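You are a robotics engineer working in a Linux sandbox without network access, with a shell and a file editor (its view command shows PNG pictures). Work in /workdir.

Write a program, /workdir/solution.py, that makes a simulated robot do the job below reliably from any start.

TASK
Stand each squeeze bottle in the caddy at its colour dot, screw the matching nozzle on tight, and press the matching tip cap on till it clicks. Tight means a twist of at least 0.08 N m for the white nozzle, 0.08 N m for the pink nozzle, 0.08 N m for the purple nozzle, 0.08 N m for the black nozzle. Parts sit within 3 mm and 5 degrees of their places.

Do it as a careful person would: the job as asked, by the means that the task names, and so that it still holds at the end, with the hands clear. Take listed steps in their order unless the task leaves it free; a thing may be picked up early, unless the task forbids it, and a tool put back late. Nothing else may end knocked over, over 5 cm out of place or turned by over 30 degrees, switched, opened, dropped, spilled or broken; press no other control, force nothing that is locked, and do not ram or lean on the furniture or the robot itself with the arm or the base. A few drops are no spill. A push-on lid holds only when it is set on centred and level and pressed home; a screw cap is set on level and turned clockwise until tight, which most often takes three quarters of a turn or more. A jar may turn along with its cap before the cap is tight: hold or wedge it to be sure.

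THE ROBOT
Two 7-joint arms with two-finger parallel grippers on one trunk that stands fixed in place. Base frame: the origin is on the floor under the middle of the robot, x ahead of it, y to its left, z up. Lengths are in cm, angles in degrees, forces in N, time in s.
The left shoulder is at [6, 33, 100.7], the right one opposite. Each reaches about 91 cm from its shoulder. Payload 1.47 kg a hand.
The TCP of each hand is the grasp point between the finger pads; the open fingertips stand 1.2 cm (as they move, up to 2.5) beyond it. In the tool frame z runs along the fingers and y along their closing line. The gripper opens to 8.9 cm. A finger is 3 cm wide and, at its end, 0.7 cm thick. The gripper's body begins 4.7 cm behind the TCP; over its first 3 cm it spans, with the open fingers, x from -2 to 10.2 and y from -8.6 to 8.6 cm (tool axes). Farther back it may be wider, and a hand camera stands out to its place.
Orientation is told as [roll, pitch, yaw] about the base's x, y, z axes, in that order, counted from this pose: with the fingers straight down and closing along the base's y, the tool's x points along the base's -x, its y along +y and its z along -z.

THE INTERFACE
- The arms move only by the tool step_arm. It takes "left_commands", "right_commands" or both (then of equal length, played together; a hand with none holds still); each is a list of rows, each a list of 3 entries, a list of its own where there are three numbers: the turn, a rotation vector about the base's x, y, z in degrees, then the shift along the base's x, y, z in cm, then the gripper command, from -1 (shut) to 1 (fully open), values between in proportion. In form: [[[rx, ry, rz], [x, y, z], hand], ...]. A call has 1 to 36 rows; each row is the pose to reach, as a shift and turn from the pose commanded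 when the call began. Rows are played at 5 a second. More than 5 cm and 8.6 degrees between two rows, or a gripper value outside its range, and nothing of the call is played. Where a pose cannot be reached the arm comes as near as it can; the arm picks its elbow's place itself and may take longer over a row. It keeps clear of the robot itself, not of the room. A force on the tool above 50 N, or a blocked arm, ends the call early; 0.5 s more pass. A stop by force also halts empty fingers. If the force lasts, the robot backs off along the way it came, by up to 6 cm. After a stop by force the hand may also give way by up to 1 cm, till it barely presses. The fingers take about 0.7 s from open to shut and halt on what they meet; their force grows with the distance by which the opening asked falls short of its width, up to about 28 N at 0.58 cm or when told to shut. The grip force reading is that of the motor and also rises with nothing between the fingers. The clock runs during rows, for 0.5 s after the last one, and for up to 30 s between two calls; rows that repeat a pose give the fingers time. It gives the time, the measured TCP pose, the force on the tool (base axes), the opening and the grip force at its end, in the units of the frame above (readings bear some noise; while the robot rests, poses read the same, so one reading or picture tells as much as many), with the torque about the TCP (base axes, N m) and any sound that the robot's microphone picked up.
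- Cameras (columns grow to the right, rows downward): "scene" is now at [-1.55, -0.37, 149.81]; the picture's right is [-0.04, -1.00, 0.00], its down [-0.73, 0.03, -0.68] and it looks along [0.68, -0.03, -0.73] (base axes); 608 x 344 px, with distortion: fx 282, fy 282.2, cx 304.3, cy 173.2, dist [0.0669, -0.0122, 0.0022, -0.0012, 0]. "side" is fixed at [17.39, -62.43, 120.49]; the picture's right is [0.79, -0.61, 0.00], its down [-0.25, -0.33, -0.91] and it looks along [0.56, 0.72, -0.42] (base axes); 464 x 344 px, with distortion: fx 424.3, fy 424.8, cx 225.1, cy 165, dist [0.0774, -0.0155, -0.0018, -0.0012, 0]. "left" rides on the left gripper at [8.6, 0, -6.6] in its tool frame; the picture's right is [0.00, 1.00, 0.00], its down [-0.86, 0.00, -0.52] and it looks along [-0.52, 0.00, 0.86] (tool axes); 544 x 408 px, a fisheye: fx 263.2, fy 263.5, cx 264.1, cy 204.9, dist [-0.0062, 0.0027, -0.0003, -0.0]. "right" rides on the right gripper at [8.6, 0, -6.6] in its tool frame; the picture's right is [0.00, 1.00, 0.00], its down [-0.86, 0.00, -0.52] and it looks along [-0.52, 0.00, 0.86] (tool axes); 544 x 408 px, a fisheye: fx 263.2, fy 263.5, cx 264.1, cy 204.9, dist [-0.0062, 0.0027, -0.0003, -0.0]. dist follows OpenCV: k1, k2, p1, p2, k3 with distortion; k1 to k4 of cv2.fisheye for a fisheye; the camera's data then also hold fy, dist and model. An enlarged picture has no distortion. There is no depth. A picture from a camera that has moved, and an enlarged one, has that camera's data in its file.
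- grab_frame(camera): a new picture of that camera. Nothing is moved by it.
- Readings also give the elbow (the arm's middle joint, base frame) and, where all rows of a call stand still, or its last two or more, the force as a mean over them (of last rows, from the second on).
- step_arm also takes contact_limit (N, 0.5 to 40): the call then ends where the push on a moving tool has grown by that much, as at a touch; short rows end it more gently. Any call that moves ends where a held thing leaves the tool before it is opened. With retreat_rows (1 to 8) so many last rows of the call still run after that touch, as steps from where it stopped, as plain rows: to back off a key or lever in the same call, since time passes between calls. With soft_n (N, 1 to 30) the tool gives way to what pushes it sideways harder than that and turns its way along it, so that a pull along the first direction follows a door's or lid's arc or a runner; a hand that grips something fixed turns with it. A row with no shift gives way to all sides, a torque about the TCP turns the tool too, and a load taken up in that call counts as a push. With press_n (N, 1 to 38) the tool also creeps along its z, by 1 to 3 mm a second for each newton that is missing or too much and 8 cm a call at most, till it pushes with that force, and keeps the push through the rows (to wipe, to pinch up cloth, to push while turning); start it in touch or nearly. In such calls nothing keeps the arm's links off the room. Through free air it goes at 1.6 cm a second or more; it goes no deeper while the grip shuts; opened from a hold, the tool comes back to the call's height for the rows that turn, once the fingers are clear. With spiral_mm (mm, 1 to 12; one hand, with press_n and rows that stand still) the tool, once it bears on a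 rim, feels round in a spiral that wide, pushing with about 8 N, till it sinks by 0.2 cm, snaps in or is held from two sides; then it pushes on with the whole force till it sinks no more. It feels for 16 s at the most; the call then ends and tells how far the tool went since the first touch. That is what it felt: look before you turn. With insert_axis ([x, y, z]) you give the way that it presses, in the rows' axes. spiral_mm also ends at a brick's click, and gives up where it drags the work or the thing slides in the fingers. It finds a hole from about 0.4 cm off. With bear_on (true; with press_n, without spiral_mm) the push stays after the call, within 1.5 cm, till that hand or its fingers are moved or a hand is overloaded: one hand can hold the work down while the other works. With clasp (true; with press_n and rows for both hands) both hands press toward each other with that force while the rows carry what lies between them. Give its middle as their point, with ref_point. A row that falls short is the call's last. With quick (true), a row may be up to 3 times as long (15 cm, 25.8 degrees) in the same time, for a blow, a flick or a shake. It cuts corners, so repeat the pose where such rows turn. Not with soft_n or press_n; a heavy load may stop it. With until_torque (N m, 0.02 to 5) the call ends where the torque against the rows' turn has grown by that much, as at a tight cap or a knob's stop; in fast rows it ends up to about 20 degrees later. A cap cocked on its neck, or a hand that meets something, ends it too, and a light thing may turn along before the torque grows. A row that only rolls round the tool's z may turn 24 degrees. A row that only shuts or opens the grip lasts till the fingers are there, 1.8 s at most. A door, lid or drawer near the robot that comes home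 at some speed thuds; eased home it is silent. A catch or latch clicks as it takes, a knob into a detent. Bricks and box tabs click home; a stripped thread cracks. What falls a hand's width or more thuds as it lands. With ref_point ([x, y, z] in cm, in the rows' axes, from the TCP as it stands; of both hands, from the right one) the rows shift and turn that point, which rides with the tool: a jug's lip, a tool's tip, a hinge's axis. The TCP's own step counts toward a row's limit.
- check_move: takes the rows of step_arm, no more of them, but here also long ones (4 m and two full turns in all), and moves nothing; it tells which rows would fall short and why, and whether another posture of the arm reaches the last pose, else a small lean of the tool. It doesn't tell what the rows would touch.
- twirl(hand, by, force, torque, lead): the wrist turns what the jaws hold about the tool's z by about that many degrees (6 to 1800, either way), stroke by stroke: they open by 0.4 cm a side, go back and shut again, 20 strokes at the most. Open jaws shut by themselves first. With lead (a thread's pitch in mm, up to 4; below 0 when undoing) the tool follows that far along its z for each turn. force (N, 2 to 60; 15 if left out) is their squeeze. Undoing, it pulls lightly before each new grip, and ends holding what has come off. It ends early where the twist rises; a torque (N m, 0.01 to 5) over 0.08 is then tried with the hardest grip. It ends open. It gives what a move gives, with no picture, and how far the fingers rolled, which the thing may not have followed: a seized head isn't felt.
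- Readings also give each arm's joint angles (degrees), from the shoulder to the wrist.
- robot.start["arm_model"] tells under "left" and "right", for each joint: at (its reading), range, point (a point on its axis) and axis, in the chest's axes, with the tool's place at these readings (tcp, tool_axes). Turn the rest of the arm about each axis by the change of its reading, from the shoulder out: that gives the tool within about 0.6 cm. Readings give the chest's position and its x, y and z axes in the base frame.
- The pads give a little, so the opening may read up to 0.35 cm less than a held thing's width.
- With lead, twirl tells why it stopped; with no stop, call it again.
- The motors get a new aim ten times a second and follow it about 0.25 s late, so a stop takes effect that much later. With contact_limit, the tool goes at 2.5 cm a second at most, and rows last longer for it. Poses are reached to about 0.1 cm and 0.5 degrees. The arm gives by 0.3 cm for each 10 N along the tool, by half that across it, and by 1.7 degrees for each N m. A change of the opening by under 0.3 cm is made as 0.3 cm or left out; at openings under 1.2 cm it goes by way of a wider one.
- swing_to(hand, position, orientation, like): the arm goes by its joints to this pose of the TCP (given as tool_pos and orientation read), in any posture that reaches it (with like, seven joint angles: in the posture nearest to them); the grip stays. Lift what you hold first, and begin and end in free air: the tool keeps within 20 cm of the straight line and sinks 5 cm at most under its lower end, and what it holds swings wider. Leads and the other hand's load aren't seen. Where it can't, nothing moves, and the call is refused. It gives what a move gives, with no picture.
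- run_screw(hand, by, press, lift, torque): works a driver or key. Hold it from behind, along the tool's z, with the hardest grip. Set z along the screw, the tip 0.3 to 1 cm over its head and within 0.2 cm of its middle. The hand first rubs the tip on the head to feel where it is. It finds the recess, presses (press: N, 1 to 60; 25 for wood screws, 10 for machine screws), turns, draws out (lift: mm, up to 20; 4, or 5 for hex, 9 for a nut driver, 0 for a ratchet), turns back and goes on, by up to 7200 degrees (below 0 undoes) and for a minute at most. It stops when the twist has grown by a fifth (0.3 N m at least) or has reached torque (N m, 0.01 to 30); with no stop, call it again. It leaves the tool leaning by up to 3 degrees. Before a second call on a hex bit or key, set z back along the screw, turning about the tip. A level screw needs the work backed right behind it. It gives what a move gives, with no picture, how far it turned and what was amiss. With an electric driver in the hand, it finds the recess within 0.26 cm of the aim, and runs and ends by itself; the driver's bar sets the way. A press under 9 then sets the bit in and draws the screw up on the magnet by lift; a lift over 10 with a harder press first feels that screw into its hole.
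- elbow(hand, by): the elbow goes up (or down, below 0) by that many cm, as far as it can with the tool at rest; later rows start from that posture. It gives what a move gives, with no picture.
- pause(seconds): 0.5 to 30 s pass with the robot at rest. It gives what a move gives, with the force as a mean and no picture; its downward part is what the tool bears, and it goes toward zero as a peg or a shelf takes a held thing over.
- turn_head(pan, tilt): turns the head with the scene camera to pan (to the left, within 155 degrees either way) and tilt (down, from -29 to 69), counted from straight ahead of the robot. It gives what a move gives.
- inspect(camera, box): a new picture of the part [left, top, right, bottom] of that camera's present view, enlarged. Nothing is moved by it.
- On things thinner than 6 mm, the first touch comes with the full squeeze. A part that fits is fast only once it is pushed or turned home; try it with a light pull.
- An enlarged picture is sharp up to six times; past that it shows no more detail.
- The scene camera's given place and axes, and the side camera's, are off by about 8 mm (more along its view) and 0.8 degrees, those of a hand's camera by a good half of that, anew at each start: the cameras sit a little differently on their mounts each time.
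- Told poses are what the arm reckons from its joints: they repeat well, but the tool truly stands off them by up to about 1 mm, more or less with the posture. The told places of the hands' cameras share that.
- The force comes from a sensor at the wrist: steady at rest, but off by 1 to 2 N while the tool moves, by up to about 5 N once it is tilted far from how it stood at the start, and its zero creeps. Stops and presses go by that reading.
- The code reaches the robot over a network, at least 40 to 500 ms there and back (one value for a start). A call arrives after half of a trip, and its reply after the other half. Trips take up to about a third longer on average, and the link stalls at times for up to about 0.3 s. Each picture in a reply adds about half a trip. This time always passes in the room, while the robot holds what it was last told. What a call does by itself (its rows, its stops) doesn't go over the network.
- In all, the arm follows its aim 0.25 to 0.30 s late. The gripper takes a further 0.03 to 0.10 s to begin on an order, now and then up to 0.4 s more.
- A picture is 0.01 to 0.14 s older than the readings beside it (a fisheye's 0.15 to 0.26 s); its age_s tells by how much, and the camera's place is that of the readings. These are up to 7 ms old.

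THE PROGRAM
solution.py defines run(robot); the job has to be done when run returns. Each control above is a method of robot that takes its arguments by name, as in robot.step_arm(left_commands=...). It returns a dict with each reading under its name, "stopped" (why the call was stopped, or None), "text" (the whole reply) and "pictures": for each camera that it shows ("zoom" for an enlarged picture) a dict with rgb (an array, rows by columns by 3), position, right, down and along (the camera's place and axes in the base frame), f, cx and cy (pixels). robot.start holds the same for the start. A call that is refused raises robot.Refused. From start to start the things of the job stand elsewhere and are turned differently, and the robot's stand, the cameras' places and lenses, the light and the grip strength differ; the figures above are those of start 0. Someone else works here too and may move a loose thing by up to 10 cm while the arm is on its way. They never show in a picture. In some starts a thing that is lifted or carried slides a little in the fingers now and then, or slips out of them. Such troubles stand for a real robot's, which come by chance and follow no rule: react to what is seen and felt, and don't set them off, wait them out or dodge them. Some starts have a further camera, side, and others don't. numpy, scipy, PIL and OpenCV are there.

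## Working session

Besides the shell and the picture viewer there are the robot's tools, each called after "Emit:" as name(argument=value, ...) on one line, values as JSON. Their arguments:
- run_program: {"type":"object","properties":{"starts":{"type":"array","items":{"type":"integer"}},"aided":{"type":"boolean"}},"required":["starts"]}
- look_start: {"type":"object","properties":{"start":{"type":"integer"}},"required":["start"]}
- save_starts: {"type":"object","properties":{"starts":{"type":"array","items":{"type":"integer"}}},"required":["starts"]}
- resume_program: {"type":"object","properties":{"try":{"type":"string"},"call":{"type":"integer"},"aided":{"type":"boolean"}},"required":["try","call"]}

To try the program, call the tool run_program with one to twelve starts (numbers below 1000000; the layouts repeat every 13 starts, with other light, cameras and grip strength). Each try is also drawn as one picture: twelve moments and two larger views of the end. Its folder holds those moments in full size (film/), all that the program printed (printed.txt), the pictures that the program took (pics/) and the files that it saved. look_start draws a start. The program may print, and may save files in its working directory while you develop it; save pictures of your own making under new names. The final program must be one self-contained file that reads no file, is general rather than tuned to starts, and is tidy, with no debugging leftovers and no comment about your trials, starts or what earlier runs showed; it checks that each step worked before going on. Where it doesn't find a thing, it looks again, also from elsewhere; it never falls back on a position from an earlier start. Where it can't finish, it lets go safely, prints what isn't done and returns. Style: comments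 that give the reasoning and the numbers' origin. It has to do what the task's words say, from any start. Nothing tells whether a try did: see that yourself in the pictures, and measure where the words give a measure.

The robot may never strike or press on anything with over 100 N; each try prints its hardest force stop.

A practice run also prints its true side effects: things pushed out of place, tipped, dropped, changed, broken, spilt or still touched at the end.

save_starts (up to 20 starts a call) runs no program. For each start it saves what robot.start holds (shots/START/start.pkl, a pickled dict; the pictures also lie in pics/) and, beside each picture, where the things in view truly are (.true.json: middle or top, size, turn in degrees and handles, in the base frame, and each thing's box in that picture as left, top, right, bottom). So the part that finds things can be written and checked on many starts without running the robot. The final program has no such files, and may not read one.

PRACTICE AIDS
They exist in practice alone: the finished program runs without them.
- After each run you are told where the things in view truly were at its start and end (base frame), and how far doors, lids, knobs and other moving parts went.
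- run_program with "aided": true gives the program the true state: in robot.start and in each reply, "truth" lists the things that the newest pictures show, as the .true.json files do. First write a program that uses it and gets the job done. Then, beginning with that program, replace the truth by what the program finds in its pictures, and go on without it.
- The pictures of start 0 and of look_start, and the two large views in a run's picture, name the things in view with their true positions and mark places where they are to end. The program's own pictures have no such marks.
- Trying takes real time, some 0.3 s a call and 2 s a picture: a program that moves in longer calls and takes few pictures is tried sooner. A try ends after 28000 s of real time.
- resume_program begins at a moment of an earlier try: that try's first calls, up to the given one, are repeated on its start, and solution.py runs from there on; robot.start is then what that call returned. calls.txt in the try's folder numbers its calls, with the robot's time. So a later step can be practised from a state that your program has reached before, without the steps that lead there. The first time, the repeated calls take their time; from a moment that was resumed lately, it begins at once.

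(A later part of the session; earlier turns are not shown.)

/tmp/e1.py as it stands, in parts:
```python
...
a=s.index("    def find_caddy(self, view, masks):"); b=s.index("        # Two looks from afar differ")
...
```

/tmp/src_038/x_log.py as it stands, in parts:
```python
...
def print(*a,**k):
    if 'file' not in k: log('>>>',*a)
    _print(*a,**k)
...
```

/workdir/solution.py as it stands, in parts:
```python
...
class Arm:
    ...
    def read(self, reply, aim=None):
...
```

View /workdir/v/m.png

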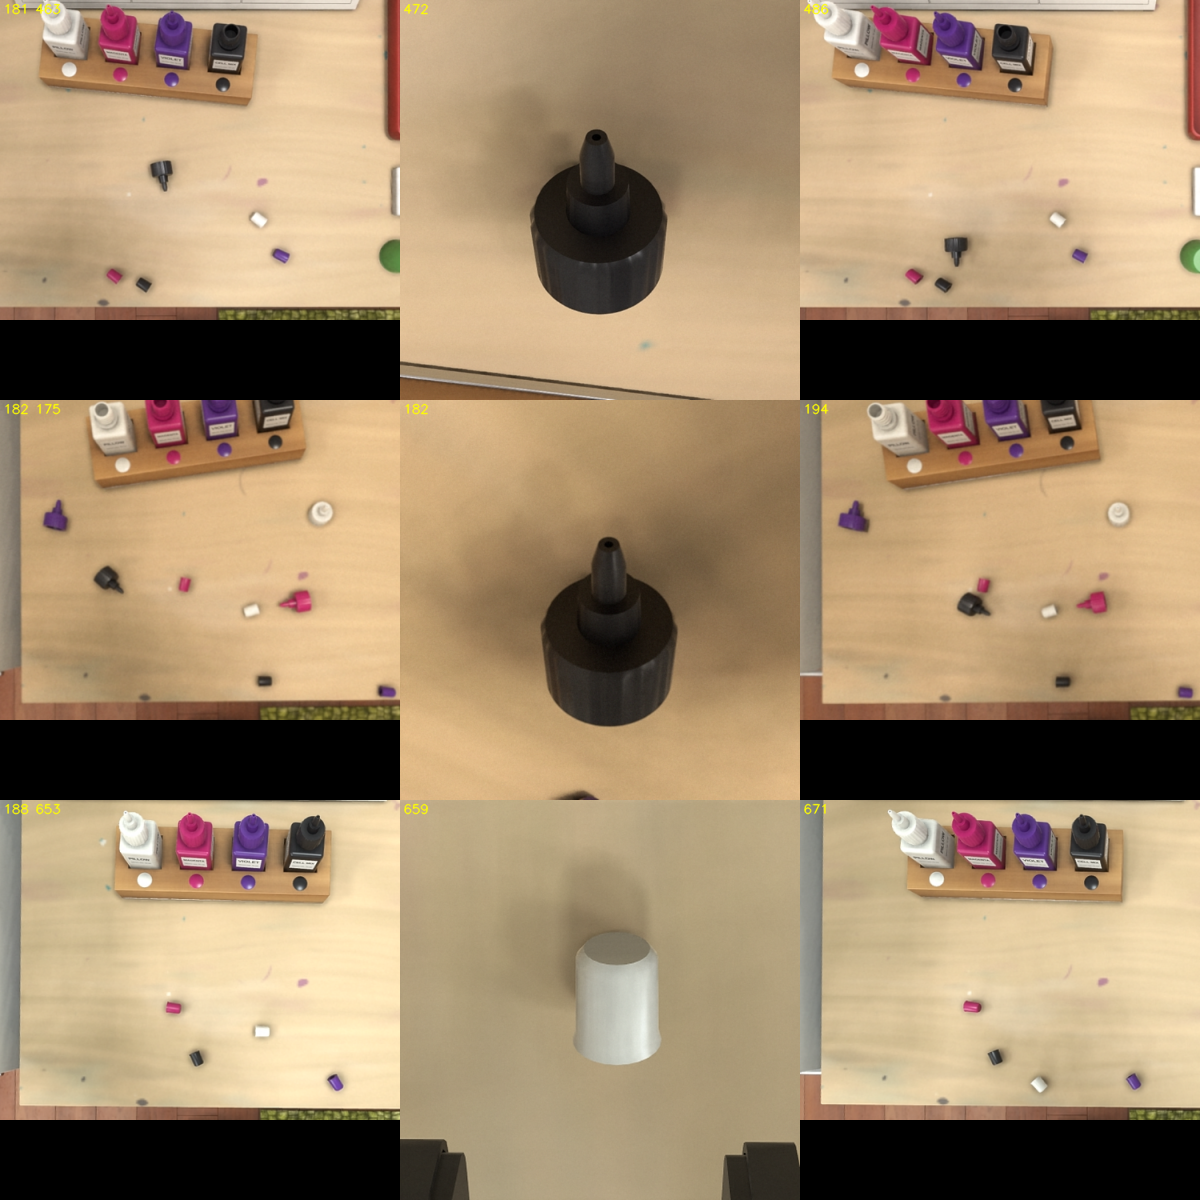

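```bash
cd /workdir; cmp solution.py runs/038_start188/solution.py && echo same; grep -nEi "open\(|pickle|truth|debug|TODO|start [0-9]|trial run|earlier run|\.json|imwrite|\.save" solution.py; python - <<'E'
import ast,re,collections
s=open('solution.py').read(); t=ast.parse(s)
names=[n.name for n in ast.walk(t) if isinstance(n,(ast.FunctionDef,ast.ClassDef))]
names+=[x.id for n in t.body if isinstance(n,ast.Assign) for a in n.targets for x in ast.walk(a) if isinstance(x,ast.Name)]
names+=[a.asname or a.name for n in t.body if isinstance(n,(ast.Import,ast.ImportFrom)) for a in n.names]
print('unused:',[n for n in set(names) if len(re.findall(rf'\b{n}\b',s))<2 and not n.startswith('__')])
E
grep -h "twist of" runs/038_*/printed.txt | awk '{print $(NF-2)}' | sort -n | sed -n '1p;$p'; grep -h trouble runs/038_*/printed.txt | sort | uniq -c
```

```text
same
unused: ['run']
0.21
0.48
      2 trouble: the bottle is no longer between the fingers
      2 trouble: the jaws shut to 0.00 cm, which is not a nozzle's width
      1 trouble: the jaws shut to 0.00 cm, which is not a tip cap's width
      1 trouble: the purple tip cap is not where it was
      1 trouble: the tip cap has slid too far in the fingers to be set in its place
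      1 trouble: the tip cap is no longer between the fingers
      1 trouble: the white nozzle points another way than it seemed
      2 trouble: the white tip cap points another way than it seemed
      1 trouble: there is no way to take the pink tip cap
      1 trouble: there is no way to take the white tip cap
```

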